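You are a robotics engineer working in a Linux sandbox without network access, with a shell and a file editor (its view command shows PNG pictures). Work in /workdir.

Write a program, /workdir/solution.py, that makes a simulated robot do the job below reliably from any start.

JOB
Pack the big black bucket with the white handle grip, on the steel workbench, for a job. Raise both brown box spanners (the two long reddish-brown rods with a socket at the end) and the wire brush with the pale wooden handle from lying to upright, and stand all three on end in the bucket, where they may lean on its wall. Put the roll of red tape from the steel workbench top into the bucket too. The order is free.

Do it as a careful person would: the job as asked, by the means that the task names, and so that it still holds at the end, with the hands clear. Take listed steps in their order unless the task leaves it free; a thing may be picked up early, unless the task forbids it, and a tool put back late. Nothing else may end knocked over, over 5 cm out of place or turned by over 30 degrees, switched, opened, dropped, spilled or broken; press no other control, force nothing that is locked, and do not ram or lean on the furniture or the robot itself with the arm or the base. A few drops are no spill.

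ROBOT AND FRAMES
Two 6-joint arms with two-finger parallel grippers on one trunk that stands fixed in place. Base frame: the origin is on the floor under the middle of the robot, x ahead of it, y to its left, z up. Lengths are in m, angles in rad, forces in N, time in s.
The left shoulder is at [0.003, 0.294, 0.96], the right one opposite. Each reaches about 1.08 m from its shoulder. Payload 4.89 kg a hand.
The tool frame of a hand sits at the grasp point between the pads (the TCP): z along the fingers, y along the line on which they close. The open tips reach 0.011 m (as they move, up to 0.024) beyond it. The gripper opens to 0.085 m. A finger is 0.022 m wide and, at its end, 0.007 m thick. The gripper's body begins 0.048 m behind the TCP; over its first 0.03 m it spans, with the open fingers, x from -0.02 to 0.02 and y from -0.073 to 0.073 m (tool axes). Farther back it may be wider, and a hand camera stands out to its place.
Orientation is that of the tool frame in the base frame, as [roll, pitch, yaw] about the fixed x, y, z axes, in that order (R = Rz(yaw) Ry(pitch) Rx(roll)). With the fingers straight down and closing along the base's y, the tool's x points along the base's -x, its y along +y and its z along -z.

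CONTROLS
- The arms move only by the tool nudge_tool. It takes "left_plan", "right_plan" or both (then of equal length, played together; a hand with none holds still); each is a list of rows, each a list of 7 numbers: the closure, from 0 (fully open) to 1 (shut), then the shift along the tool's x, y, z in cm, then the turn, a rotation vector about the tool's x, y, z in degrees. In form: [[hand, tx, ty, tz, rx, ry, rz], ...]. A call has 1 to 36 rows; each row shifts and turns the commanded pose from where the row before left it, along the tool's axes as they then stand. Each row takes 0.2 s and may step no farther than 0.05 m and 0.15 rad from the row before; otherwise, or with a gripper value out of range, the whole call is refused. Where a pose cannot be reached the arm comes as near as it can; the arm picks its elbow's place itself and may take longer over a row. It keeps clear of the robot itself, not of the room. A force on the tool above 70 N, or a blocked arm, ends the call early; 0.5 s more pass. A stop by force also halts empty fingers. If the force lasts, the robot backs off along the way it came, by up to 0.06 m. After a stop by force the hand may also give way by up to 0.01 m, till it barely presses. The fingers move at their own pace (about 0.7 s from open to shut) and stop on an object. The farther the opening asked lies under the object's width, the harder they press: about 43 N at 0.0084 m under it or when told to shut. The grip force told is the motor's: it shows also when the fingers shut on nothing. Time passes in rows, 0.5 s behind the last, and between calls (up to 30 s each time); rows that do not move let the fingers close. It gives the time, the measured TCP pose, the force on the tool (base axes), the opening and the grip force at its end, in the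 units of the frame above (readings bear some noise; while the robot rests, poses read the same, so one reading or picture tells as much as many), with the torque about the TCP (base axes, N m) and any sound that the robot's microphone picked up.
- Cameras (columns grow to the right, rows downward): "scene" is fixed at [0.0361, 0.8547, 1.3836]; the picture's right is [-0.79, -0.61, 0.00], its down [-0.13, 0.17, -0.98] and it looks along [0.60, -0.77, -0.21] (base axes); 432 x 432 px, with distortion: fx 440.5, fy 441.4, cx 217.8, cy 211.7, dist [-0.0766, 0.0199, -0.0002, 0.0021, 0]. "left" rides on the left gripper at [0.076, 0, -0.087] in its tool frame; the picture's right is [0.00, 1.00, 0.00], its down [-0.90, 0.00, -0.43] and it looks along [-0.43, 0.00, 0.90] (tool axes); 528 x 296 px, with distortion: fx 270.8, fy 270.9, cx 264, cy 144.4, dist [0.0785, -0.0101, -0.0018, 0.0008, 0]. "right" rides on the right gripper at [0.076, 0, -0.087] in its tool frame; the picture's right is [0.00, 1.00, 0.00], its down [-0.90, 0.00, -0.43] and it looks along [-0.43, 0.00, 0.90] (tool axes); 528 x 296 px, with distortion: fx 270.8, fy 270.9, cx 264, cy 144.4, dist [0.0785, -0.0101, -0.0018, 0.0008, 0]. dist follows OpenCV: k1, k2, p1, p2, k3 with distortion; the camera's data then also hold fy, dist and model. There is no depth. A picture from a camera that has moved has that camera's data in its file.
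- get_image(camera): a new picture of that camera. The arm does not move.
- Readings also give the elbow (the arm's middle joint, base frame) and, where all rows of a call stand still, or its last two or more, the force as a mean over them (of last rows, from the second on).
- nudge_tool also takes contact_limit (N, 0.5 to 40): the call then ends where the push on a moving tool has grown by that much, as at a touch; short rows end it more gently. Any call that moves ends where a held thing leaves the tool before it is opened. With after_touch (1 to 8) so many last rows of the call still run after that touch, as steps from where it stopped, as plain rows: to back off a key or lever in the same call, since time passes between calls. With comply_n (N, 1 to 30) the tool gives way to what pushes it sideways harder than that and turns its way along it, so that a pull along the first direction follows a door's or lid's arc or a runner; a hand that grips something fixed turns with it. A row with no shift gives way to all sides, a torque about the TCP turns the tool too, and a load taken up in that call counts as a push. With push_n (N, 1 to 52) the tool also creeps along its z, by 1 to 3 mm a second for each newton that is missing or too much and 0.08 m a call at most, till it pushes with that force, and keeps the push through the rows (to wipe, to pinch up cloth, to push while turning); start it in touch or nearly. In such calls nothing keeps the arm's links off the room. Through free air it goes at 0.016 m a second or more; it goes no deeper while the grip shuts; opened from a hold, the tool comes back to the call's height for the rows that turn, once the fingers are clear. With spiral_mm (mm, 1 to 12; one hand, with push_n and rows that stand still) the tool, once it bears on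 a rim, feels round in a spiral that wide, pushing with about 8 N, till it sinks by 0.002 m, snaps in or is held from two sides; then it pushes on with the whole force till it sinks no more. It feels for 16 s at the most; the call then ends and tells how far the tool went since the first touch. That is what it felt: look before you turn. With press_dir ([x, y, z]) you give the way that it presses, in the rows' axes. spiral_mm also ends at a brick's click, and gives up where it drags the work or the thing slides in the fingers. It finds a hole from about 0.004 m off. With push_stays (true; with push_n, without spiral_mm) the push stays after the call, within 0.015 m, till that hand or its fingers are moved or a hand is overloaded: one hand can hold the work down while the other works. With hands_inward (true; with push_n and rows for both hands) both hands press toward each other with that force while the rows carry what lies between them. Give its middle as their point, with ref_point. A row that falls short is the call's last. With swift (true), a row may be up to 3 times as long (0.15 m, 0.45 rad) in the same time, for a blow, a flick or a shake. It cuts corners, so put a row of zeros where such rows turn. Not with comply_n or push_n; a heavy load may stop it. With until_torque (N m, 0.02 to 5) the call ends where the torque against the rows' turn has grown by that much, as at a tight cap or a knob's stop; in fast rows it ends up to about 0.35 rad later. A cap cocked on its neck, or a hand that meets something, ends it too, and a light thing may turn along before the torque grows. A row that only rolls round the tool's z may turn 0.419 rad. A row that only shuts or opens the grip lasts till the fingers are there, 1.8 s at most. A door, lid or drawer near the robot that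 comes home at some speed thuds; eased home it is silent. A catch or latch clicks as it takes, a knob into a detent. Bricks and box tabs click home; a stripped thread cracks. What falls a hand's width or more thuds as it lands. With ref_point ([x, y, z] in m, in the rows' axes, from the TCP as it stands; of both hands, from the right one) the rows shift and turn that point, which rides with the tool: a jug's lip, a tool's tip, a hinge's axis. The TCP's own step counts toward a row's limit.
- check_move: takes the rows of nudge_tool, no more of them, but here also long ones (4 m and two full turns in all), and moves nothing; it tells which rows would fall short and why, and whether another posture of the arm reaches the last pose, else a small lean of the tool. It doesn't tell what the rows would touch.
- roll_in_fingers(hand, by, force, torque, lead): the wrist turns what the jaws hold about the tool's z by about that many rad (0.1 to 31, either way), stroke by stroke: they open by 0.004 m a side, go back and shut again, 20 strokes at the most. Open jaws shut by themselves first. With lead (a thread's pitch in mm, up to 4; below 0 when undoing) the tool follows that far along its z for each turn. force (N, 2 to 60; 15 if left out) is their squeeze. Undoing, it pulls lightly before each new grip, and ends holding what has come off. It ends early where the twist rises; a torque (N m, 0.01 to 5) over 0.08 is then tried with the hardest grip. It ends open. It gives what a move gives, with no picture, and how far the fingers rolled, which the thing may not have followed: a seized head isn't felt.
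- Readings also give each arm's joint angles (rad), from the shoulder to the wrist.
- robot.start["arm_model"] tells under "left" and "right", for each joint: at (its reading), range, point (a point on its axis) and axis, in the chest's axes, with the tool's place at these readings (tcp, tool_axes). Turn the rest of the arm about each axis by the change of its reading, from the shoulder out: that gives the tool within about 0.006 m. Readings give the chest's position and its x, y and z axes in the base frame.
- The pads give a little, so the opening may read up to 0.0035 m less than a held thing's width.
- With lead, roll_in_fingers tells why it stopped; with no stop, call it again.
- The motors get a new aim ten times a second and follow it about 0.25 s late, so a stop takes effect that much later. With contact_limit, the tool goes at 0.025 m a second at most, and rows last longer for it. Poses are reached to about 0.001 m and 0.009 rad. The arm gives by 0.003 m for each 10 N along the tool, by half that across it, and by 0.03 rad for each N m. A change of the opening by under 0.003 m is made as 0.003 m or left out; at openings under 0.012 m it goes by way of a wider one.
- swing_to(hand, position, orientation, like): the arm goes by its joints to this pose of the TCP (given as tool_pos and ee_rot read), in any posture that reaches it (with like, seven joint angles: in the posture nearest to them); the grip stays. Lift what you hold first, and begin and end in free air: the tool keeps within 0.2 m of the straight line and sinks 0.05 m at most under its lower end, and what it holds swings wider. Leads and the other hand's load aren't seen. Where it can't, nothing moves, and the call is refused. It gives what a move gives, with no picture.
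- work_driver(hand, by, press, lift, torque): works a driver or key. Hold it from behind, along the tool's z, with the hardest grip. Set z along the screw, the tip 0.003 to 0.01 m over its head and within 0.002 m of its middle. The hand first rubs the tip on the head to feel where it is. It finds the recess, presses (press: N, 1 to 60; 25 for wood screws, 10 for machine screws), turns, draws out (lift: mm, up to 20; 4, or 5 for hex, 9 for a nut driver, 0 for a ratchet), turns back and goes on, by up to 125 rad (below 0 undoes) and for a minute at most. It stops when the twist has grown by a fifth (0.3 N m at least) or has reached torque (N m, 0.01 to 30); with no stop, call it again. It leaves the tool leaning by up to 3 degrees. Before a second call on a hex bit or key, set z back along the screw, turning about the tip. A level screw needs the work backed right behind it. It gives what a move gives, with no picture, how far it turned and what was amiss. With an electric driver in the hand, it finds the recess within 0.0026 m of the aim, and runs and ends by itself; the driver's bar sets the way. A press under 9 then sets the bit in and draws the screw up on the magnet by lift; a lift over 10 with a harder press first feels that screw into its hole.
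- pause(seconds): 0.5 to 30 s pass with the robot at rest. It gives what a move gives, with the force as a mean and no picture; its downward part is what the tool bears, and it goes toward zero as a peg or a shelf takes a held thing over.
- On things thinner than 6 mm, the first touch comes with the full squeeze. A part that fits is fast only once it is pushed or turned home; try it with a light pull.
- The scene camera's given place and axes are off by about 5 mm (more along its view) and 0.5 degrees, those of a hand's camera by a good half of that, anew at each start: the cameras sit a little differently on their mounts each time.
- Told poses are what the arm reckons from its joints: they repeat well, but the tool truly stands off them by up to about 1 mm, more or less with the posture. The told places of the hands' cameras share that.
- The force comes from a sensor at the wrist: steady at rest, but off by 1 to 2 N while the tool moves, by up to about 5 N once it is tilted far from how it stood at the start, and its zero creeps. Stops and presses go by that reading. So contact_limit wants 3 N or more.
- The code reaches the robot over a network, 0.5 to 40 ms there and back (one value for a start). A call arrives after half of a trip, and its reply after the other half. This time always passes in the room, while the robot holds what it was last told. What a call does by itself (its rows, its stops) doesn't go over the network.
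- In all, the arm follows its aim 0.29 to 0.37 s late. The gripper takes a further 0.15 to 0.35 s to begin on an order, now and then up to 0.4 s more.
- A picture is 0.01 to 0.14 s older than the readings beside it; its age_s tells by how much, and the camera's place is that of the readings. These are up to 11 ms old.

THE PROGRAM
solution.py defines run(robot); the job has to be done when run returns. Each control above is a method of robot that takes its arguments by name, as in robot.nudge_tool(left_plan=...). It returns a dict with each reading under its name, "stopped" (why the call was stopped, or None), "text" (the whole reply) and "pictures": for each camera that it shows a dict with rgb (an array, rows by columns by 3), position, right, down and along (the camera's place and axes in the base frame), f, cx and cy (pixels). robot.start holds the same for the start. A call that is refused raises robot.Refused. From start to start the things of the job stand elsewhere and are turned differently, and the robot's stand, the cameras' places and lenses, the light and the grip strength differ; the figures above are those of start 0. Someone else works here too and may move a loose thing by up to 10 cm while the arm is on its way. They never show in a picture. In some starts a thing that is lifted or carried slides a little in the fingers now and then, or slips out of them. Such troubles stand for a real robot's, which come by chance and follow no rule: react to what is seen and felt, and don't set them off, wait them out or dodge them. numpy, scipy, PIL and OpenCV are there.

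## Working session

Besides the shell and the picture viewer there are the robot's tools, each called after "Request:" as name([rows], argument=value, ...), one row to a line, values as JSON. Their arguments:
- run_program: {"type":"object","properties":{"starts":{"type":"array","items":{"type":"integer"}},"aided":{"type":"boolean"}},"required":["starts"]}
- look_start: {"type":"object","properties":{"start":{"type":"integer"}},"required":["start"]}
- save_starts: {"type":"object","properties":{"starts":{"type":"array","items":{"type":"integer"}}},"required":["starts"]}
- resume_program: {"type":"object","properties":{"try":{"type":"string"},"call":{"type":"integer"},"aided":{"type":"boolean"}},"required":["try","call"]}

Start 0 reads:
time: 0.0
left_tool_pos: [0.3635, 0.136, 1.3664]
left_ee_rot: [-3.141, 0.0, -3.141]
left_wrist_force: [0.0, 0.0, 0.0]
left_moment: [0.0, 0.0, 0.0]
left_gripper_width: 0.0852
left_gripper_force: 0.1
left_joint angles: [0.424, -0.066, 0.0, 1.03, 0.963, 1.571, 0.424]
left_elbow: [0.031, 0.4249, 1.3839]
right_tool_pos: [0.3608, -0.143, 1.3063]
right_ee_rot: [3.142, 0.0, 3.141]
right_wrist_force: [0.0, 0.0, 0.0]
right_moment: [0.0, 0.0, 0.0]
right_gripper_width: 0.0852
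right_gripper_force: 0.2
right_joint angles: [0.41, -0.159, 0.0, 1.286, 1.127, 1.571, 0.412]
right_elbow: [-0.0049, -0.4409, 1.3799]
chest position: [0.0, 0.0, 0.96]
chest axes: [[1.0, -0.0002, 0.0], [0.0002, 1.0, 0.0], [0.0, 0.0, 1.0]]
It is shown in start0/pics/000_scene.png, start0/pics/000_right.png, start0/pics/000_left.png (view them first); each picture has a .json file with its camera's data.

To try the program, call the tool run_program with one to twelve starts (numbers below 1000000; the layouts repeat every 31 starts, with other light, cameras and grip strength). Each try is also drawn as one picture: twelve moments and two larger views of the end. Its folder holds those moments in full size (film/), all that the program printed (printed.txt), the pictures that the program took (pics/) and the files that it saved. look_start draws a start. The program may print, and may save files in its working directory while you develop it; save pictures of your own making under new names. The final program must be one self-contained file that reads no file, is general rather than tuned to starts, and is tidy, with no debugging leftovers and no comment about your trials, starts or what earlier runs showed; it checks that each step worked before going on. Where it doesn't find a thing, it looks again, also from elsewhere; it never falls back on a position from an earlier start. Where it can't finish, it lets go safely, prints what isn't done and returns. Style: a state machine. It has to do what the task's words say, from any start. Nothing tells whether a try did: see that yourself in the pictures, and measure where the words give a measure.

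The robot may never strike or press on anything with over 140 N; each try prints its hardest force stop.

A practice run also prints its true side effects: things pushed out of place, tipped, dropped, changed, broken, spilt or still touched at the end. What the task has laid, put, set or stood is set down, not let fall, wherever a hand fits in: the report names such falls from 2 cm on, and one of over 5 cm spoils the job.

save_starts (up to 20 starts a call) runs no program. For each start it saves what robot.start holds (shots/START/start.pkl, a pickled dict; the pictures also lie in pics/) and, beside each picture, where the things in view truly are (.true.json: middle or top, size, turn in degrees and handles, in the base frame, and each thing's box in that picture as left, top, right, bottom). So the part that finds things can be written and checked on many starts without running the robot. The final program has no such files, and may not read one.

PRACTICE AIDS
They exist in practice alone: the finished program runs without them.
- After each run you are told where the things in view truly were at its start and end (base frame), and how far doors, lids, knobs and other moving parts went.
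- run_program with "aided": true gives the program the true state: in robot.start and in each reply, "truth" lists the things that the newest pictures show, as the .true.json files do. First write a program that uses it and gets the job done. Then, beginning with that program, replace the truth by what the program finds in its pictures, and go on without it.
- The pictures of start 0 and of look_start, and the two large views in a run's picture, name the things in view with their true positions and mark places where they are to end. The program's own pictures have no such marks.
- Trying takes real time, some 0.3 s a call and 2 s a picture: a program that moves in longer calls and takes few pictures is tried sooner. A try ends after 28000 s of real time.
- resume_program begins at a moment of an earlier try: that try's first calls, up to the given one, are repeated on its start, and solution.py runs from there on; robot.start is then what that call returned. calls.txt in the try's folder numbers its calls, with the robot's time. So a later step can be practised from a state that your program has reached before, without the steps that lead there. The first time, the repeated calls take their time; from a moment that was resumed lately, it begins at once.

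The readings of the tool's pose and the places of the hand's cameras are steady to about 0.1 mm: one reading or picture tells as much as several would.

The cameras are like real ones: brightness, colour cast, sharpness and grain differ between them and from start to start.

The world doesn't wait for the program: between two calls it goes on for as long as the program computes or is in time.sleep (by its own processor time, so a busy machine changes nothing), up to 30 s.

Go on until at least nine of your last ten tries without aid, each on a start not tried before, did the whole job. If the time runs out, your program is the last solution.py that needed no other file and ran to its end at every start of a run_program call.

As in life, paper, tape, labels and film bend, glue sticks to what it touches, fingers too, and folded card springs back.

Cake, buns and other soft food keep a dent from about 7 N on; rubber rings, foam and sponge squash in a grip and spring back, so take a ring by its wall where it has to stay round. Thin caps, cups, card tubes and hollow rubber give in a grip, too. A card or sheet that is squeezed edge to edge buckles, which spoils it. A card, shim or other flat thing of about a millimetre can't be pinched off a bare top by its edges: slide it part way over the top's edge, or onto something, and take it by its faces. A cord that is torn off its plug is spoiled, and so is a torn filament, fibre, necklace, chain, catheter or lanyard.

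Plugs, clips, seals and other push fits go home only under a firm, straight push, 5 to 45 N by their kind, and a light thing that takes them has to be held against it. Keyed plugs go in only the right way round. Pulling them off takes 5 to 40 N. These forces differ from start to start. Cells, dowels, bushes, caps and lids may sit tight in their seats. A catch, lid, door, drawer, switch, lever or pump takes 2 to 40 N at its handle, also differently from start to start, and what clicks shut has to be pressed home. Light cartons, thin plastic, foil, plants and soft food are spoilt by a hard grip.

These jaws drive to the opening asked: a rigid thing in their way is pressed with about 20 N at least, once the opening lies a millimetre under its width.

```bash
cd /workdir; ls -laR . | head -50; cat start0/pics/*.json; nproc; free -g; python3 -V; pip list 2>/dev/null
```

```text
.:
total 16
drwxr-xr-x  4 agent agent 4096 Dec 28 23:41 .
drwxr-xr-x 22 root  root  4096 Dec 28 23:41 ..
drwxr-xr-x  2 agent agent 4096 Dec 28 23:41 pics
drwxr-xr-x  3 agent agent 4096 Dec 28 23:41 start0

./pics:
total 8
drwxr-xr-x 2 agent agent 4096 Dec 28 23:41 .
drwxr-xr-x 4 agent agent 4096 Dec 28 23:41 ..

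./start0:
total 12
drwxr-xr-x 3 agent agent 4096 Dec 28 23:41 .
drwxr-xr-x 4 agent agent 4096 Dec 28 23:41 ..
drwxr-xr-x 2 agent agent 4096 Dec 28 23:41 pics

./start0/pics:
total 748
drwxr-xr-x 2 agent agent   4096 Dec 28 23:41 .
drwxr-xr-x 3 agent agent   4096 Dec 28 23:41 ..
-rw-r--r-- 1 agent agent    271 Jan  1  1970 000_left.json
-rw-r--r-- 1 agent agent 250712 Jan  1  1970 000_left.png
-rw-r--r-- 1 agent agent    274 Jan  1  1970 000_right.json
-rw-r--r-- 1 agent agent 230783 Jan  1  1970 000_right.png
-rw-r--r-- 1 agent agent    277 Jan  1  1970 000_scene.json
-rw-r--r-- 1 agent agent 254473 Jan  1  1970 000_scene.png
{"position": [0.2873, 0.1366, 1.454], "right": [0.0007, 1.0, 0.0018], "down": [0.9023, -0.0014, 0.431], "along": [0.431, 0.0013, -0.9023], "f": 270.8, "cx": 264.0, "cy": 144.4, "fy": 270.9, "dist": [0.0785, -0.0101, -0.0018, 0.0008, 0], "model": "radial", "age_s": 0.023}{"position": [0.2846, -0.1435, 1.393], "right": [0.0014, 1.0, 0.0016], "down": [0.9023, -0.0019, 0.4313], "along": [0.4313, 0.0009, -0.9023], "f": 270.8, "cx": 264.0, "cy": 144.4, "fy": 270.9, "dist": [0.0785, -0.0101, -0.0018, 0.0008, 0], "model": "radial", "age_s": 0.031}{"position": [0.0361, 0.8547, 1.3836], "right": [-0.7905, -0.6124, 0.0], "down": [-0.1293, 0.167, -0.9774], "along": [0.5986, -0.7727, -0.2112], "f": 440.5, "cx": 217.8, "cy": 211.7, "fy": 441.4, "dist": [-0.0766, 0.0199, -0.0002, 0.0021, 0], "model": "radial", "age_s": 0.075}2
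               total        used        free      shared  buff/cache   available
Mem:               3           0           3           0           0           3
Swap:              0           0           0
Python 3.13.15
```

View /workdir/start0/pics/000_scene.png

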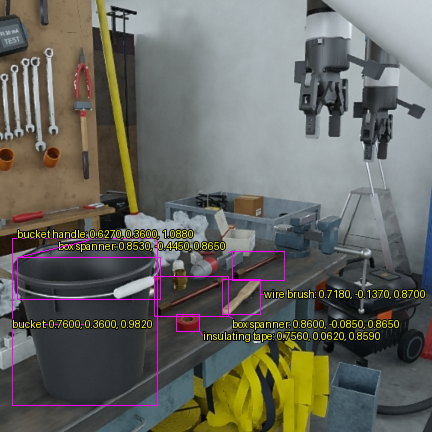

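View /workdir/start0/pics/000_right.png

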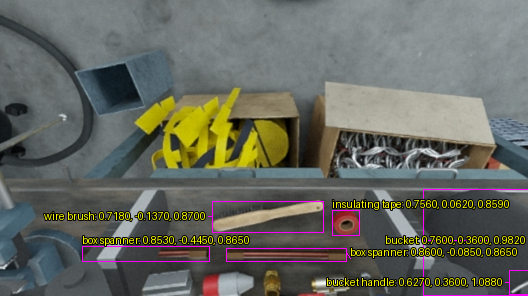

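View /workdir/start0/pics/000_left.png

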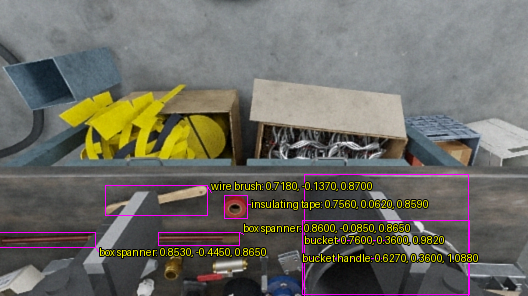

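Request:
save_starts(starts=[0,1,2,3,4,5,6,7,8,9,10,11,12,13,14,15,16,17,18,19])

```text
shots/0: start.pkl, pics/000_scene.true.json, pics/000_right.true.json, pics/000_left.true.json
shots/1: start.pkl, pics/000_scene.true.json, pics/000_right.true.json, pics/000_left.true.json
shots/2: start.pkl, pics/000_scene.true.json, pics/000_right.true.json, pics/000_left.true.json
shots/3: start.pkl, pics/000_scene.true.json, pics/000_right.true.json, pics/000_left.true.json
shots/4: start.pkl, pics/000_scene.true.json, pics/000_right.true.json, pics/000_left.true.json
shots/5: start.pkl, pics/000_scene.true.json, pics/000_right.true.json, pics/000_left.true.json
shots/6: start.pkl, pics/000_scene.true.json, pics/000_right.true.json, pics/000_left.true.json
shots/7: start.pkl, pics/000_scene.true.json, pics/000_right.true.json, pics/000_left.true.json
shots/8: start.pkl, pics/000_scene.true.json, pics/000_right.true.json, pics/000_left.true.json
shots/9: start.pkl, pics/000_scene.true.json, pics/000_right.true.json, pics/000_left.true.json
shots/10: start.pkl, pics/000_scene.true.json, pics/000_right.true.json, pics/000_left.true.json
shots/11: start.pkl, pics/000_scene.true.json, pics/000_right.true.json, pics/000_left.true.json
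shots/12: start.pkl, pics/000_scene.true.json, pics/000_right.true.json, pics/000_left.true.json
shots/13: start.pkl, pics/000_scene.true.json, pics/000_right.true.json, pics/000_left.true.json
shots/14: start.pkl, pics/000_scene.true.json, pics/000_right.true.json, pics/000_left.true.json
shots/15: start.pkl, pics/000_scene.true.json, pics/000_right.true.json, pics/000_left.true.json
shots/16: start.pkl, pics/000_scene.true.json, pics/000_right.true.json, pics/000_left.true.json
shots/17: start.pkl, pics/000_scene.true.json, pics/000_right.true.json, pics/000_left.true.json
shots/18: start.pkl, pics/000_scene.true.json, pics/000_right.true.json, pics/000_left.true.json
shots/19: start.pkl, pics/000_scene.true.json, pics/000_right.true.json, pics/000_left.true.json
```

Request:
look_start(start=1)

```text
time: 0.0
left_tool_pos: [0.3577, 0.1506, 1.306]
left_ee_rot: [3.142, 0.0, 3.141]
left_wrist_force: [0.0, 0.0, 0.0]
left_moment: [0.0, 0.0, 0.0]
left_gripper_width: 0.0851
left_gripper_force: 0.1
left_joint angles: [0.394, -0.176, 0.0, 1.3, 1.122, 1.571, 0.396]
left_elbow: [-0.0121, 0.442, 1.3781]
right_tool_pos: [0.3654, -0.1316, 1.3057]
right_ee_rot: [-3.141, 0.0, 3.142]
right_wrist_force: [0.0, 0.0, 0.0]
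right_moment: [0.0, 0.0, 0.0]
right_gripper_width: 0.0851
right_gripper_force: 0.0
right_joint angles: [0.431, -0.134, 0.0, 1.265, 1.133, 1.571, 0.431]
right_elbow: [0.005, -0.437, 1.3811]
chest position: [-0.0, -0.0, 0.9602]
chest axes: [[1.0, -0.0002, 0.0], [0.0002, 1.0, 0.0], [0.0, 0.0, 1.0]]
pictures: runs/002_start1/pics/000_scene.png, runs/002_start1/pics/000_right.png, runs/002_start1/pics/000_left.png
```

Request:
save_starts(starts=[20,21,22,23,24,25,26,27,28,29,30])

```text
shots/20: start.pkl, pics/000_scene.true.json, pics/000_right.true.json, pics/000_left.true.json
shots/21: start.pkl, pics/000_scene.true.json, pics/000_right.true.json, pics/000_left.true.json
shots/22: start.pkl, pics/000_scene.true.json, pics/000_right.true.json, pics/000_left.true.json
shots/23: start.pkl, pics/000_scene.true.json, pics/000_right.true.json, pics/000_left.true.json
shots/24: start.pkl, pics/000_scene.true.json, pics/000_right.true.json, pics/000_left.true.json
shots/25: start.pkl, pics/000_scene.true.json, pics/000_right.true.json, pics/000_left.true.json
shots/26: start.pkl, pics/000_scene.true.json, pics/000_right.true.json, pics/000_left.true.json
shots/27: start.pkl, pics/000_scene.true.json, pics/000_right.true.json, pics/000_left.true.json
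shots/28: start.pkl, pics/000_scene.true.json, pics/000_right.true.json, pics/000_left.true.json
shots/29: start.pkl, pics/000_scene.true.json, pics/000_right.true.json, pics/000_left.true.json
shots/30: start.pkl, pics/000_scene.true.json, pics/000_right.true.json, pics/000_left.true.json
```

```bash
cd /workdir; cat > dev_list.py <<'E'
import json,pickle,numpy as np
for s in range(31):
    T={}
    for c in ['scene','left','right']:
        for t in json.load(open(f'shots/{s}/pics/000_{c}.true.json'))['things']:
            T[(t['name'],tuple(t['centre']))]=t
    st=pickle.load(open(f'shots/{s}/start.pkl','rb'))
    print(s, st['left_tool_pos'],st['right_tool_pos'],st['scene']['position'],st['scene']['along'],st['chest position'])
    for k in sorted(T):
        t=T[k]
        print('    ',t['name'],t['centre'],t.get('size'),t.get('yaw'),t.get('tilt'),t.get('foot_top_z'),t.get('handles'),t.get('now'))
E
python3 dev_list.py
```

```text
Traceback (most recent call last):
  File "/workdir/dev_list.py", line 8, in <module>
    print(s, st['left_tool_pos'],st['right_tool_pos'],st['scene']['position'],st['scene']['along'],st['chest position'])
                                                      ~~^^^^^^^^^
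KeyError: 'scene'
```

```bash
cd /workdir; mkdir -p v; python3 -c "
import pickle,numpy as np,cv2
from PIL import Image
ims=[pickle.load(open(f'shots/{s}/start.pkl','rb'))['scene']['rgb'] for s in range(31)]
ims.append(ims[0]*0)
for k in range(0,32,12):
    a=ims[k:k+12]
    while len(a)<12:a.append(ims[0]*0)
    Image.fromarray(np.vstack([np.hstack(a[i*4:i*4+4]) for i in range(3)])).save(f'v/sc{k}.png')
"
```

```text
Traceback (most recent call last):
  File "<string>", line 4, in <module>
    ims=[pickle.load(open(f'shots/{s}/start.pkl','rb'))['scene']['rgb'] for s in range(31)]
         ~~~~~~~~~~~~~~~~~~~~~~~~~~~~~~~~~~~~~~~~~~~~~~^^^^^^^^^
KeyError: 'scene'
```

```bash
cd /workdir; sed -i "s/st\['scene'\]/st['pictures']['scene']/g" dev_list.py; python3 dev_list.py; python3 -c "
import pickle,numpy as np,cv2
from PIL import Image
ims=[pickle.load(open(f'shots/{s}/start.pkl','rb'))['pictures']['scene']['rgb'] for s in range(31)]
ims.append(ims[0]*0)
for k in range(0,32,12):
    a=ims[k:k+12]
    while len(a)<12:a.append(ims[0]*0)
    Image.fromarray(np.vstack([np.hstack(a[i*4:i*4+4]) for i in range(3)])).save(f'v/sc{k}.png')
"
```

```text
0 [0.3635, 0.136, 1.3664] [0.3608, -0.143, 1.3063] [0.0361 0.8547 1.3836] [ 0.5986 -0.7727 -0.2112] [0.0, 0.0, 0.96]
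     box spanner [0.853, -0.445, 0.865] [0.31, 0.032, 0.03] -89.0 0 [0.849, 0.881] None None
     box spanner [0.86, -0.085, 0.865] [0.31, 0.032, 0.03] -90.0 0 [0.849, 0.881] None None
     bucket [0.76, 0.36, 0.982] [0.28, 0.276, 0.265] -90.0 0 [0.85, 1.115] None None
     bucket handle [0.627, 0.36, 1.088] None None None None [[0.614, 0.36, 1.087]] 93.0
     insulating tape [0.756, 0.062, 0.859] [0.058, 0.058, 0.019] 81.0 0 [0.85, 0.869] None None
     wire brush [0.718, -0.137, 0.87] [0.266, 0.03, 0.04] -75.0 0 [0.85, 0.89] [[0.698, -0.064, 0.883]] None
1 [0.3577, 0.1506, 1.306] [0.3654, -0.1316, 1.3057] [ 1.2068 -0.9128  1.3681] [-0.5324  0.7703 -0.3511] [-0.0, -0.0, 0.9602]
     box spanner [0.807, -0.011, 0.865] [0.31, 0.032, 0.03] 91.0 0 [0.849, 0.881] None None
     box spanner [0.81, -0.415, 0.865] [0.31, 0.032, 0.03] -90.0 0 [0.849, 0.881] None None
     bucket [0.71, 0.36, 0.982] [0.28, 0.276, 0.265] -90.0 0 [0.85, 1.115] None None
     bucket handle [0.577, 0.36, 1.088] None None None None [[0.564, 0.36, 1.087]] 93.0
     insulating tape [0.703, 0.164, 0.859] [0.058, 0.058, 0.019] -67.0 0 [0.85, 0.869] None None
     wire brush [0.74, -0.048, 0.87] [0.266, 0.03, 0.04] -84.0 0 [0.85, 0.89] [[0.732, 0.027, 0.883]] None
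2 [0.3662, 0.1279, 1.3321] [0.3621, -0.1385, 1.3642] [ 1.1728 -0.9203  1.3182] [-0.5438  0.7833 -0.3011] [-0.0001, -0.0002, 0.9601]
     box spanner [0.76, -0.415, 0.865] [0.31, 0.032, 0.03] -90.0 0 [0.849, 0.881] None None
     box spanner [0.76, -0.085, 0.865] [0.31, 0.032, 0.03] -90.0 0 [0.849, 0.881] None None
     bucket [0.66, 0.36, 0.982] [0.28, 0.276, 0.265] -90.0 0 [0.85, 1.115] None None
     bucket handle [0.527, 0.36, 1.088] None None None None [[0.514, 0.36, 1.087]] 93.0
     insulating tape [0.625, 0.109, 0.859] [0.058, 0.058, 0.019] 56.0 0 [0.85, 0.869] None None
     wire brush [0.667, -0.174, 0.87] [0.266, 0.03, 0.04] 83.0 0 [0.85, 0.89] [[0.658, -0.25, 0.883]] None
3 [0.3679, 0.125, 1.3059] [0.3528, -0.1613, 1.3056] [ 1.     -1.0618  1.3018] [-0.3731  0.8799 -0.2942] [-0.0002, 0.0001, 0.96]
     box spanner [0.729, -0.455, 0.865] [0.31, 0.032, 0.03] -109.0 0 [0.849, 0.881] None None
     box spanner [0.738, -0.131, 0.865] [0.31, 0.032, 0.03] -75.0 0 [0.849, 0.881] None None
     bucket [0.71, 0.31, 0.982] [0.28, 0.276, 0.265] -90.0 0 [0.85, 1.115] None None
     bucket handle [0.577, 0.31, 1.088] None None None None [[0.564, 0.31, 1.087]] 93.0
     insulating tape [0.805, 0.093, 0.859] [0.058, 0.058, 0.019] 19.0 0 [0.85, 0.869] None None
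     wire brush [0.632, -0.132, 0.87] [0.266, 0.03, 0.04] -83.0 0 [0.85, 0.89] [[0.623, -0.057, 0.883]] None
4 [0.3456, 0.1773, 1.3472] [0.369, -0.1203, 1.3061] [ 1.2715 -0.8222  1.4893] [-0.6182  0.6473 -0.4458] [0.0001, -0.0, 0.96]
     box spanner [0.713, -0.443, 0.865] [0.31, 0.032, 0.03] -118.0 0 [0.849, 0.881] None None
     box spanner [0.76, -0.035, 0.865] [0.31, 0.032, 0.03] -90.0 0 [0.849, 0.881] None None
     bucket [0.66, 0.41, 0.982] [0.28, 0.276, 0.265] -90.0 0 [0.85, 1.115] None None
     bucket handle [0.527, 0.41, 1.088] None None None None [[0.514, 0.41, 1.087]] 93.0
     insulating tape [0.691, 0.129, 0.859] [0.058, 0.058, 0.019] 79.0 0 [0.85, 0.869] None None
     wire brush [0.602, -0.002, 0.87] [0.266, 0.03, 0.04] -101.0 0 [0.85, 0.89] [[0.616, 0.073, 0.883]] None
5 [0.3665, 0.1276, 1.3062] [0.3458, -0.1757, 1.3057] [ 1.4523 -0.6917  1.3089] [-0.7914  0.5538 -0.2589] [0.0001, 0.0001, 0.9599]
     box spanner [0.81, -0.415, 0.865] [0.31, 0.032, 0.03] -90.0 0 [0.849, 0.881] None None
     box spanner [0.829, -0.001, 0.865] [0.31, 0.032, 0.03] -88.0 0 [0.849, 0.881] None None
     bucket [0.71, 0.36, 0.982] [0.28, 0.276, 0.265] -90.0 0 [0.85, 1.115] None None
     bucket handle [0.577, 0.36, 1.088] None None None None [[0.564, 0.36, 1.087]] 93.0
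     insulating tape [0.639, 0.151, 0.859] [0.058, 0.058, 0.019] -50.0 0 [0.85, 0.869] None None
     wire brush [0.726, -0.076, 0.87] [0.266, 0.03, 0.04] 82.0 0 [0.85, 0.89] [[0.715, -0.151, 0.883]] None
6 [0.3563, 0.1546, 1.3063] [0.3631, -0.1372, 1.3061] [ 1.5487 -0.5516  1.3093] [-0.8944  0.39   -0.2189] [-0.0001, -0.0, 0.96]
     box spanner [0.747, -0.442, 0.865] [0.31, 0.032, 0.03] -95.0 0 [0.849, 0.881] None None
     box spanner [0.81, -0.085, 0.865] [0.31, 0.032, 0.03] -90.0 0 [0.849, 0.881] None None
     bucket [0.71, 0.36, 0.982] [0.28, 0.276, 0.265] -90.0 0 [0.85, 1.115] None None
     bucket handle [0.577, 0.36, 1.088] None None None None [[0.564, 0.36, 1.087]] 93.0
     insulating tape [0.768, 0.122, 0.859] [0.058, 0.058, 0.019] 171.0 0 [0.85, 0.869] None None
     wire brush [0.715, -0.083, 0.87] [0.266, 0.03, 0.04] -85.0 0 [0.85, 0.89] [[0.708, -0.007, 0.883]] None
7 [0.3571, 0.1519, 1.3064] [0.3427, -0.1819, 1.3568] [ 0.9979 -0.9888  1.4291] [-0.3819  0.8274 -0.4118] [0.0, -0.0001, 0.9602]
     box spanner [0.76, -0.415, 0.865] [0.31, 0.032, 0.03] -90.0 0 [0.849, 0.881] None None
     box spanner [0.76, -0.085, 0.865] [0.31, 0.032, 0.03] -90.0 0 [0.849, 0.881] None None
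     bucket [0.66, 0.36, 0.982] [0.28, 0.276, 0.265] -90.0 0 [0.85, 1.115] None None
     bucket handle [0.527, 0.36, 1.088] None None None None [[0.514, 0.36, 1.087]] 93.0
     insulating tape [0.609, 0.105, 0.859] [0.058, 0.058, 0.019] 170.0 0 [0.85, 0.869] None None
     wire brush [0.615, -0.164, 0.87] [0.266, 0.03, 0.04] 79.0 0 [0.85, 0.89] [[0.601, -0.239, 0.883]] None
8 [0.3725, 0.1081, 1.3414] [0.3243, -0.2126, 1.3295] [-0.0374  0.7826  1.3472] [ 0.6481 -0.7432 -0.166 ] [0.0, -0.0002, 0.9599]
     box spanner [0.814, -0.474, 0.865] [0.31, 0.032, 0.03] -106.0 0 [0.849, 0.881] None None
     box spanner [0.86, -0.135, 0.865] [0.31, 0.032, 0.03] -90.0 0 [0.849, 0.881] None None
     bucket [0.76, 0.31, 0.982] [0.28, 0.276, 0.265] -90.0 0 [0.85, 1.115] None None
     bucket handle [0.627, 0.31, 1.088] None None None None [[0.614, 0.31, 1.087]] 93.0
     insulating tape [0.718, 0.035, 0.859] [0.058, 0.058, 0.019] 90.0 0 [0.85, 0.869] None None
     wire brush [0.71, -0.189, 0.87] [0.266, 0.03, 0.04] 97.0 0 [0.85, 0.89] [[0.719, -0.265, 0.883]] None
9 [0.3422, 0.1825, 1.306] [0.3768, -0.0929, 1.3528] [ 1.0039 -0.9162  1.4829] [-0.4192  0.7848 -0.4565] [-0.0, 0.0, 0.96]
     box spanner [0.674, -0.379, 0.865] [0.31, 0.032, 0.03] -119.0 0 [0.849, 0.881] None None
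     box spanner [0.755, -0.029, 0.865] [0.31, 0.032, 0.03] -90.0 0 [0.849, 0.881] None None
     bucket [0.66, 0.41, 0.982] [0.28, 0.276, 0.265] -90.0 0 [0.85, 1.115] None None
     bucket handle [0.527, 0.41, 1.088] None None None None [[0.514, 0.41, 1.087]] 93.0
     insulating tape [0.763, 0.192, 0.859] [0.058, 0.058, 0.019] 63.0 0 [0.85, 0.869] None None
     wire brush [0.599, 0.001, 0.87] [0.266, 0.03, 0.04] 86.0 0 [0.85, 0.89] [[0.593, -0.075, 0.883]] None
10 [0.3443, 0.1792, 1.3516] [0.3676, -0.1244, 1.3051] [-0.1555  1.2212  1.368 ] [ 0.5544 -0.8174 -0.1563] [-0.0, -0.0, 0.9601]
     box spanner [0.726, -0.417, 0.865] [0.31, 0.032, 0.03] -122.0 0 [0.849, 0.881] None None
     box spanner [0.81, -0.035, 0.865] [0.31, 0.032, 0.03] -90.0 0 [0.849, 0.881] None None
     bucket [0.71, 0.41, 0.982] [0.28, 0.276, 0.265] -90.0 0 [0.85, 1.115] None None
     bucket handle [0.577, 0.41, 1.088] None None None None [[0.564, 0.41, 1.087]] 93.0
     insulating tape [0.676, 0.221, 0.859] [0.058, 0.058, 0.019] 74.0 0 [0.85, 0.869] None None
     wire brush [0.69, -0.034, 0.87] [0.266, 0.03, 0.04] -102.0 0 [0.85, 0.89] [[0.706, 0.04, 0.883]] None
11 [0.3469, 0.1734, 1.3421] [0.3595, -0.1463, 1.3057] [-0.0815  0.8345  1.341 ] [ 0.6957 -0.6993 -0.1645] [-0.0001, 0.0002, 0.9599]
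     box spanner [0.71, -0.397, 0.865] [0.31, 0.032, 0.03] -119.0 0 [0.849, 0.881] None None
     box spanner [0.81, -0.035, 0.865] [0.31, 0.032, 0.03] -90.0 0 [0.849, 0.881] None None
     bucket [0.71, 0.41, 0.982] [0.28, 0.276, 0.265] -90.0 0 [0.85, 1.115] None None
     bucket handle [0.577, 0.41, 1.088] None None None None [[0.564, 0.41, 1.087]] 93.0
     insulating tape [0.635, 0.108, 0.859] [0.058, 0.058, 0.019] 168.0 0 [0.85, 0.869] None None
     wire brush [0.665, -0.094, 0.87] [0.266, 0.03, 0.04] 96.0 0 [0.85, 0.89] [[0.673, -0.17, 0.883]] None
12 [0.3668, 0.1259, 1.3608] [0.3226, -0.2153, 1.3529] [ 1.8189 -0.7131  1.6586] [-0.8055  0.415  -0.423 ] [-0.0002, 0.0001, 0.96]
     box spanner [0.86, -0.465, 0.865] [0.31, 0.032, 0.03] -90.0 0 [0.849, 0.881] None None
     box spanner [0.86, -0.135, 0.865] [0.31, 0.032, 0.03] -90.0 0 [0.849, 0.881] None None
     bucket [0.76, 0.31, 0.982] [0.28, 0.276, 0.265] -90.0 0 [0.85, 1.115] None None
     bucket handle [0.627, 0.31, 1.088] None None None None [[0.614, 0.31, 1.087]] 93.0
     insulating tape [0.692, -0.043, 0.859] [0.058, 0.058, 0.019] -174.0 0 [0.85, 0.869] None None
     wire brush [0.704, -0.247, 0.87] [0.266, 0.03, 0.04] 71.0 0 [0.85, 0.89] [[0.68, -0.319, 0.883]] None
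13 [0.3786, 0.084, 1.3059] [0.3268, -0.2091, 1.3066] [ 1.1894 -0.8607  1.5767] [-0.5332  0.6624 -0.5263] [-0.0001, 0.0001, 0.96]
     box spanner [0.72, -0.107, 0.865] [0.31, 0.032, 0.03] -82.0 0 [0.849, 0.881] None None
     box spanner [0.76, -0.465, 0.865] [0.31, 0.032, 0.03] -90.0 0 [0.849, 0.881] None None
     bucket [0.66, 0.31, 0.982] [0.28, 0.276, 0.265] -90.0 0 [0.85, 1.115] None None
     bucket handle [0.527, 0.31, 1.088] None None None None [[0.514, 0.31, 1.087]] 93.0
     insulating tape [0.604, 0.114, 0.859] [0.058, 0.058, 0.019] -148.0 0 [0.85, 0.869] None None
     wire brush [0.606, -0.111, 0.87] [0.266, 0.03, 0.04] -97.0 0 [0.85, 0.89] [[0.615, -0.035, 0.883]] None
14 [0.3557, 0.1559, 1.3269] [0.3617, -0.1416, 1.339] [1.1308 0.8797 1.4391] [-0.5142 -0.7998 -0.3096] [-0.0001, -0.0002, 0.9599]
     box spanner [0.761, -0.505, 0.865] [0.31, 0.032, 0.03] -118.0 0 [0.849, 0.881] None None
     box spanner [0.81, -0.085, 0.865] [0.31, 0.032, 0.03] -90.0 0 [0.849, 0.881] None None
     bucket [0.71, 0.36, 0.982] [0.28, 0.276, 0.265] -90.0 0 [0.85, 1.115] None None
     bucket handle [0.577, 0.36, 1.088] None None None None [[0.564, 0.36, 1.087]] 93.0
     insulating tape [0.809, 0.161, 0.859] [0.058, 0.058, 0.019] -150.0 0 [0.85, 0.869] None None
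     wire brush [0.691, -0.125, 0.87] [0.266, 0.03, 0.04] -109.0 0 [0.85, 0.89] [[0.716, -0.053, 0.883]] None
15 [0.3766, 0.094, 1.3501] [0.3434, -0.1809, 1.3063] [ 1.0955 -0.9941  1.6046] [-0.4021  0.7287 -0.5543] [0.0001, 0.0, 0.9599]
     box spanner [0.772, -0.511, 0.865] [0.31, 0.032, 0.03] -119.0 0 [0.849, 0.881] None None
     box spanner [0.81, -0.085, 0.865] [0.31, 0.032, 0.03] -90.0 0 [0.849, 0.881] None None
     bucket [0.71, 0.36, 0.982] [0.28, 0.276, 0.265] -90.0 0 [0.85, 1.115] None None
     bucket handle [0.577, 0.36, 1.088] None None None None [[0.564, 0.36, 1.087]] 93.0
     insulating tape [0.677, 0.084, 0.859] [0.058, 0.058, 0.019] -161.0 0 [0.85, 0.869] None None
     wire brush [0.688, -0.12, 0.87] [0.266, 0.03, 0.04] -99.0 0 [0.85, 0.89] [[0.699, -0.045, 0.883]] None
16 [0.3575, 0.151, 1.3061] [0.3571, -0.1526, 1.306] [0.1295 0.914  1.3023] [ 0.5183 -0.8463 -0.1233] [-0.0, -0.0002, 0.9601]
     box spanner [0.756, -0.401, 0.865] [0.31, 0.032, 0.03] -89.0 0 [0.849, 0.881] None None
     box spanner [0.765, -0.029, 0.865] [0.31, 0.032, 0.03] -84.0 0 [0.849, 0.881] None None
     bucket [0.71, 0.36, 0.982] [0.28, 0.276, 0.265] -90.0 0 [0.85, 1.115] None None
     bucket handle [0.577, 0.36, 1.088] None None None None [[0.564, 0.36, 1.087]] 93.0
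     insulating tape [0.692, 0.104, 0.859] [0.058, 0.058, 0.019] 0.0 0 [0.85, 0.869] None None
     wire brush [0.684, -0.083, 0.87] [0.266, 0.03, 0.04] 99.0 0 [0.85, 0.89] [[0.696, -0.158, 0.883]] None
17 [0.3535, 0.1595, 1.3057] [0.3656, -0.1301, 1.356] [ 1.119  -1.2626  1.693 ] [-0.3362  0.8177 -0.4672] [-0.0, 0.0, 0.96]
     box spanner [0.81, -0.415, 0.865] [0.31, 0.032, 0.03] -90.0 0 [0.849, 0.881] None None
     box spanner [0.81, -0.085, 0.865] [0.31, 0.032, 0.03] -90.0 0 [0.849, 0.881] None None
     bucket [0.71, 0.36, 0.982] [0.28, 0.276, 0.265] -90.0 0 [0.85, 1.115] None None
     bucket handle [0.577, 0.36, 1.088] None None None None [[0.564, 0.36, 1.087]] 93.0
     insulating tape [0.755, 0.166, 0.859] [0.058, 0.058, 0.019] -141.0 0 [0.85, 0.869] None None
     wire brush [0.682, -0.139, 0.87] [0.266, 0.03, 0.04] 53.0 0 [0.85, 0.89] [[0.637, -0.2, 0.883]] None
18 [0.377, 0.0914, 1.3511] [0.3478, -0.1718, 1.3053] [ 1.1992 -0.9432  1.32  ] [-0.5691  0.7641 -0.3037] [-0.0, -0.0001, 0.9598]
     box spanner [0.704, -0.121, 0.865] [0.31, 0.032, 0.03] -89.0 0 [0.849, 0.881] None None
     box spanner [0.722, -0.454, 0.865] [0.31, 0.032, 0.03] -113.0 0 [0.849, 0.881] None None
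     bucket [0.66, 0.36, 0.982] [0.28, 0.276, 0.265] -90.0 0 [0.85, 1.115] None None
     bucket handle [0.527, 0.36, 1.088] None None None None [[0.514, 0.36, 1.087]] 93.0
     insulating tape [0.781, 0.018, 0.859] [0.058, 0.058, 0.019] -96.0 0 [0.85, 0.869] None None
     wire brush [0.64, -0.1, 0.87] [0.266, 0.03, 0.04] 90.0 0 [0.85, 0.89] [[0.64, -0.176, 0.883]] None
19 [0.3738, 0.1034, 1.3423] [0.3347, -0.1956, 1.306] [ 1.476  -0.5855  1.4356] [-0.8329  0.4251 -0.3542] [-0.0, -0.0001, 0.9601]
     box spanner [0.682, -0.456, 0.865] [0.31, 0.032, 0.03] -118.0 0 [0.849, 0.881] None None
     box spanner [0.76, -0.085, 0.865] [0.31, 0.032, 0.03] -90.0 0 [0.849, 0.881] None None
     bucket [0.66, 0.36, 0.982] [0.28, 0.276, 0.265] -90.0 0 [0.85, 1.115] None None
     bucket handle [0.527, 0.36, 1.088] None None None None [[0.514, 0.36, 1.087]] 93.0
     insulating tape [0.587, 0.109, 0.859] [0.058, 0.058, 0.019] 100.0 0 [0.85, 0.869] None None
     wire brush [0.653, -0.091, 0.87] [0.266, 0.03, 0.04] -99.0 0 [0.85, 0.89] [[0.665, -0.016, 0.883]] None
20 [0.3653, 0.1314, 1.3055] [0.3356, -0.1951, 1.3063] [ 1.3441 -0.763   1.5584] [-0.6354  0.5852 -0.5038] [-0.0002, 0.0001, 0.9601]
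     box spanner [0.81, -0.465, 0.865] [0.31, 0.032, 0.03] -90.0 0 [0.849, 0.881] None None
     box spanner [0.81, -0.135, 0.865] [0.31, 0.032, 0.03] -90.0 0 [0.849, 0.881] None None
     bucket [0.71, 0.31, 0.982] [0.28, 0.276, 0.265] -90.0 0 [0.85, 1.115] None None
     bucket handle [0.577, 0.31, 1.088] None None None None [[0.564, 0.31, 1.087]] 93.0
     insulating tape [0.718, -0.057, 0.859] [0.058, 0.058, 0.019] -107.0 0 [0.85, 0.869] None None
     wire brush [0.673, -0.233, 0.87] [0.266, 0.03, 0.04] 125.0 0 [0.85, 0.89] [[0.717, -0.295, 0.883]] None
21 [0.3723, 0.1091, 1.3055] [0.3394, -0.1877, 1.3515] [ 1.3296 -0.8196  1.3181] [-0.6533  0.6975 -0.2945] [-0.0001, -0.0, 0.9599]
     box spanner [0.794, -0.405, 0.865] [0.31, 0.032, 0.03] -102.0 0 [0.849, 0.881] None None
     box spanner [0.826, -0.058, 0.865] [0.31, 0.032, 0.03] -89.0 0 [0.849, 0.881] None None
     bucket [0.71, 0.36, 0.982] [0.28, 0.276, 0.265] -90.0 0 [0.85, 1.115] None None
     bucket handle [0.577, 0.36, 1.088] None None None None [[0.564, 0.36, 1.087]] 93.0
     insulating tape [0.751, 0.135, 0.859] [0.058, 0.058, 0.019] 130.0 0 [0.85, 0.869] None None
     wire brush [0.697, -0.081, 0.87] [0.266, 0.03, 0.04] -106.0 0 [0.85, 0.89] [[0.718, -0.008, 0.883]] None
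22 [0.3742, 0.1036, 1.336] [0.3553, -0.1559, 1.3364] [ 0.039  -0.9029  1.5592] [ 0.6188  0.6859 -0.3829] [-0.0, 0.0, 0.9601]
     box spanner [0.849, -0.441, 0.865] [0.31, 0.032, 0.03] -80.0 0 [0.849, 0.881] None None
     box spanner [0.86, -0.085, 0.865] [0.31, 0.032, 0.03] -90.0 0 [0.849, 0.881] None None
     bucket [0.76, 0.36, 0.982] [0.28, 0.276, 0.265] -90.0 0 [0.85, 1.115] None None
     bucket handle [0.627, 0.36, 1.088] None None None None [[0.614, 0.36, 1.087]] 93.0
     insulating tape [0.754, 0.115, 0.859] [0.058, 0.058, 0.019] 101.0 0 [0.85, 0.869] None None
     wire brush [0.73, -0.146, 0.87] [0.266, 0.03, 0.04] 95.0 0 [0.85, 0.89] [[0.737, -0.222, 0.883]] None
23 [0.3594, 0.1461, 1.3064] [0.3598, -0.1448, 1.3322] [ 0.8794 -1.0027  1.3445] [-0.2927  0.915  -0.2778] [-0.0001, -0.0002, 0.9598]
     box spanner [0.76, -0.365, 0.865] [0.31, 0.032, 0.03] -90.0 0 [0.849, 0.881] None None
     box spanner [0.769, 0.067, 0.865] [0.31, 0.032, 0.03] -91.0 0 [0.849, 0.881] None None
     bucket [0.66, 0.41, 0.982] [0.28, 0.276, 0.265] -90.0 0 [0.85, 1.115] None None
     bucket handle [0.527, 0.41, 1.088] None None None None [[0.514, 0.41, 1.087]] 93.0
     insulating tape [0.614, 0.179, 0.859] [0.058, 0.058, 0.019] 22.0 0 [0.85, 0.869] None None
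     wire brush [0.662, -0.046, 0.87] [0.266, 0.03, 0.04] -69.0 0 [0.85, 0.89] [[0.634, 0.025, 0.883]] None
24 [0.3701, 0.1162, 1.3304] [0.3522, -0.1632, 1.3058] [ 0.4164 -1.1224  1.4049] [ 0.2132  0.9245 -0.3161] [0.0, 0.0, 0.96]
     box spanner [0.709, -0.485, 0.865] [0.31, 0.032, 0.03] -82.0 0 [0.849, 0.881] None None
     box spanner [0.812, -0.158, 0.865] [0.31, 0.032, 0.03] -86.0 0 [0.849, 0.881] None None
     bucket [0.71, 0.31, 0.982] [0.28, 0.276, 0.265] -90.0 0 [0.85, 1.115] None None
     bucket handle [0.577, 0.31, 1.088] None None None None [[0.564, 0.31, 1.087]] 93.0
     insulating tape [0.659, 0.046, 0.859] [0.058, 0.058, 0.019] 10.0 0 [0.85, 0.869] None None
     wire brush [0.679, -0.156, 0.87] [0.266, 0.03, 0.04] 90.0 0 [0.85, 0.89] [[0.679, -0.232, 0.883]] None
25 [0.3502, 0.1667, 1.338] [0.3743, -0.1034, 1.3058] [ 1.2392 -0.782   1.5541] [-0.5823  0.6393 -0.5022] [-0.0, -0.0, 0.9601]
     box spanner [0.745, -0.403, 0.865] [0.31, 0.032, 0.03] -101.0 0 [0.849, 0.881] None None
     box spanner [0.76, -0.035, 0.865] [0.31, 0.032, 0.03] -90.0 0 [0.849, 0.881] None None
     bucket [0.66, 0.41, 0.982] [0.28, 0.276, 0.265] -90.0 0 [0.85, 1.115] None None
     bucket handle [0.527, 0.41, 1.088] None None None None [[0.514, 0.41, 1.087]] 93.0
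     insulating tape [0.592, 0.175, 0.859] [0.058, 0.058, 0.019] 178.0 0 [0.85, 0.869] None None
     wire brush [0.691, -0.064, 0.87] [0.266, 0.03, 0.04] 82.0 0 [0.85, 0.89] [[0.681, -0.139, 0.883]] None
26 [0.3362, 0.1926, 1.3263] [0.3578, -0.1513, 1.3611] [ 0.7517 -1.0105  1.4451] [-0.1846  0.8873 -0.4227] [0.0001, 0.0001, 0.9599]
     box spanner [0.76, -0.365, 0.865] [0.31, 0.032, 0.03] -90.0 0 [0.849, 0.881] None None
     box spanner [0.76, -0.035, 0.865] [0.31, 0.032, 0.03] -90.0 0 [0.849, 0.881] None None
     bucket [0.66, 0.41, 0.982] [0.28, 0.276, 0.265] -90.0 0 [0.85, 1.115] None None
     bucket handle [0.527, 0.41, 1.088] None None None None [[0.514, 0.41, 1.087]] 93.0
     insulating tape [0.621, 0.201, 0.859] [0.058, 0.058, 0.019] 133.0 0 [0.85, 0.869] None None
     wire brush [0.642, -0.095, 0.87] [0.266, 0.03, 0.04] 112.0 0 [0.85, 0.89] [[0.671, -0.165, 0.883]] None
27 [0.3718, 0.1101, 1.3059] [0.3357, -0.1951, 1.3053] [-0.0688  0.7147  1.3992] [ 0.6904 -0.6828 -0.2391] [-0.0, -0.0, 0.9601]
     box spanner [0.685, -0.21, 0.865] [0.31, 0.032, 0.03] 86.0 0 [0.849, 0.881] None None
     box spanner [0.76, -0.135, 0.865] [0.31, 0.032, 0.03] -90.0 0 [0.849, 0.881] None None
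     bucket [0.66, 0.31, 0.982] [0.28, 0.276, 0.265] -90.0 0 [0.85, 1.115] None None
     bucket handle [0.527, 0.31, 1.088] None None None None [[0.514, 0.31, 1.087]] 93.0
     insulating tape [0.65, 0.111, 0.859] [0.058, 0.058, 0.019] -19.0 0 [0.85, 0.869] None None
     wire brush [0.615, -0.225, 0.87] [0.266, 0.03, 0.04] 97.0 0 [0.85, 0.89] [[0.624, -0.301, 0.883]] None
28 [0.3732, 0.1045, 1.305] [0.3574, -0.1519, 1.3057] [-0.1903 -0.7583  1.3649] [ 0.8012  0.5327 -0.2727] [-0.0002, -0.0001, 0.96]
     box spanner [0.812, -0.45, 0.865] [0.31, 0.032, 0.03] -97.0 0 [0.849, 0.881] None None
     box spanner [0.86, -0.085, 0.865] [0.31, 0.032, 0.03] -90.0 0 [0.849, 0.881] None None
     bucket [0.76, 0.36, 0.982] [0.28, 0.276, 0.265] -90.0 0 [0.85, 1.115] None None
     bucket handle [0.627, 0.36, 1.088] None None None None [[0.614, 0.36, 1.087]] 93.0
     insulating tape [0.741, 0.097, 0.859] [0.058, 0.058, 0.019] -27.0 0 [0.85, 0.869] None None
     wire brush [0.767, -0.098, 0.87] [0.266, 0.03, 0.04] 93.0 0 [0.85, 0.89] [[0.771, -0.174, 0.883]] None
29 [0.3463, 0.1753, 1.306] [0.3524, -0.1622, 1.3372] [1.1272 0.8816 1.5568] [-0.5104 -0.7399 -0.4383] [0.0001, -0.0, 0.9601]
     box spanner [0.716, -0.369, 0.865] [0.31, 0.032, 0.03] -137.0 0 [0.848, 0.881] None None
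     box spanner [0.81, -0.035, 0.865] [0.31, 0.032, 0.03] -90.0 0 [0.849, 0.881] None None
     bucket [0.71, 0.41, 0.982] [0.28, 0.276, 0.265] -90.0 0 [0.85, 1.115] None None
     bucket handle [0.577, 0.41, 1.088] None None None None [[0.564, 0.41, 1.087]] 93.0
     insulating tape [0.802, 0.18, 0.859] [0.058, 0.058, 0.019] -21.0 0 [0.85, 0.869] None None
     wire brush [0.679, -0.081, 0.87] [0.266, 0.03, 0.04] -52.0 0 [0.85, 0.89] [[0.632, -0.022, 0.883]] None
30 [0.3663, 0.1282, 1.3059] [0.356, -0.1541, 1.3056] [ 1.0149 -1.0938  1.3323] [-0.3312  0.8859 -0.3248] [-0.0, 0.0001, 0.9599]
     box spanner [0.842, -0.462, 0.865] [0.31, 0.032, 0.03] -82.0 0 [0.849, 0.881] None None
     box spanner [0.86, -0.135, 0.865] [0.31, 0.032, 0.03] -90.0 0 [0.849, 0.881] None None
     bucket [0.76, 0.31, 0.982] [0.28, 0.276, 0.265] -90.0 0 [0.85, 1.115] None None
     bucket handle [0.627, 0.31, 1.088] None None None None [[0.614, 0.31, 1.087]] 93.0
     insulating tape [0.751, 0.111, 0.859] [0.058, 0.058, 0.019] 12.0 0 [0.85, 0.869] None None
     wire brush [0.77, -0.113, 0.87] [0.266, 0.03, 0.04] 110.0 0 [0.85, 0.89] [[0.796, -0.185, 0.883]] None
```

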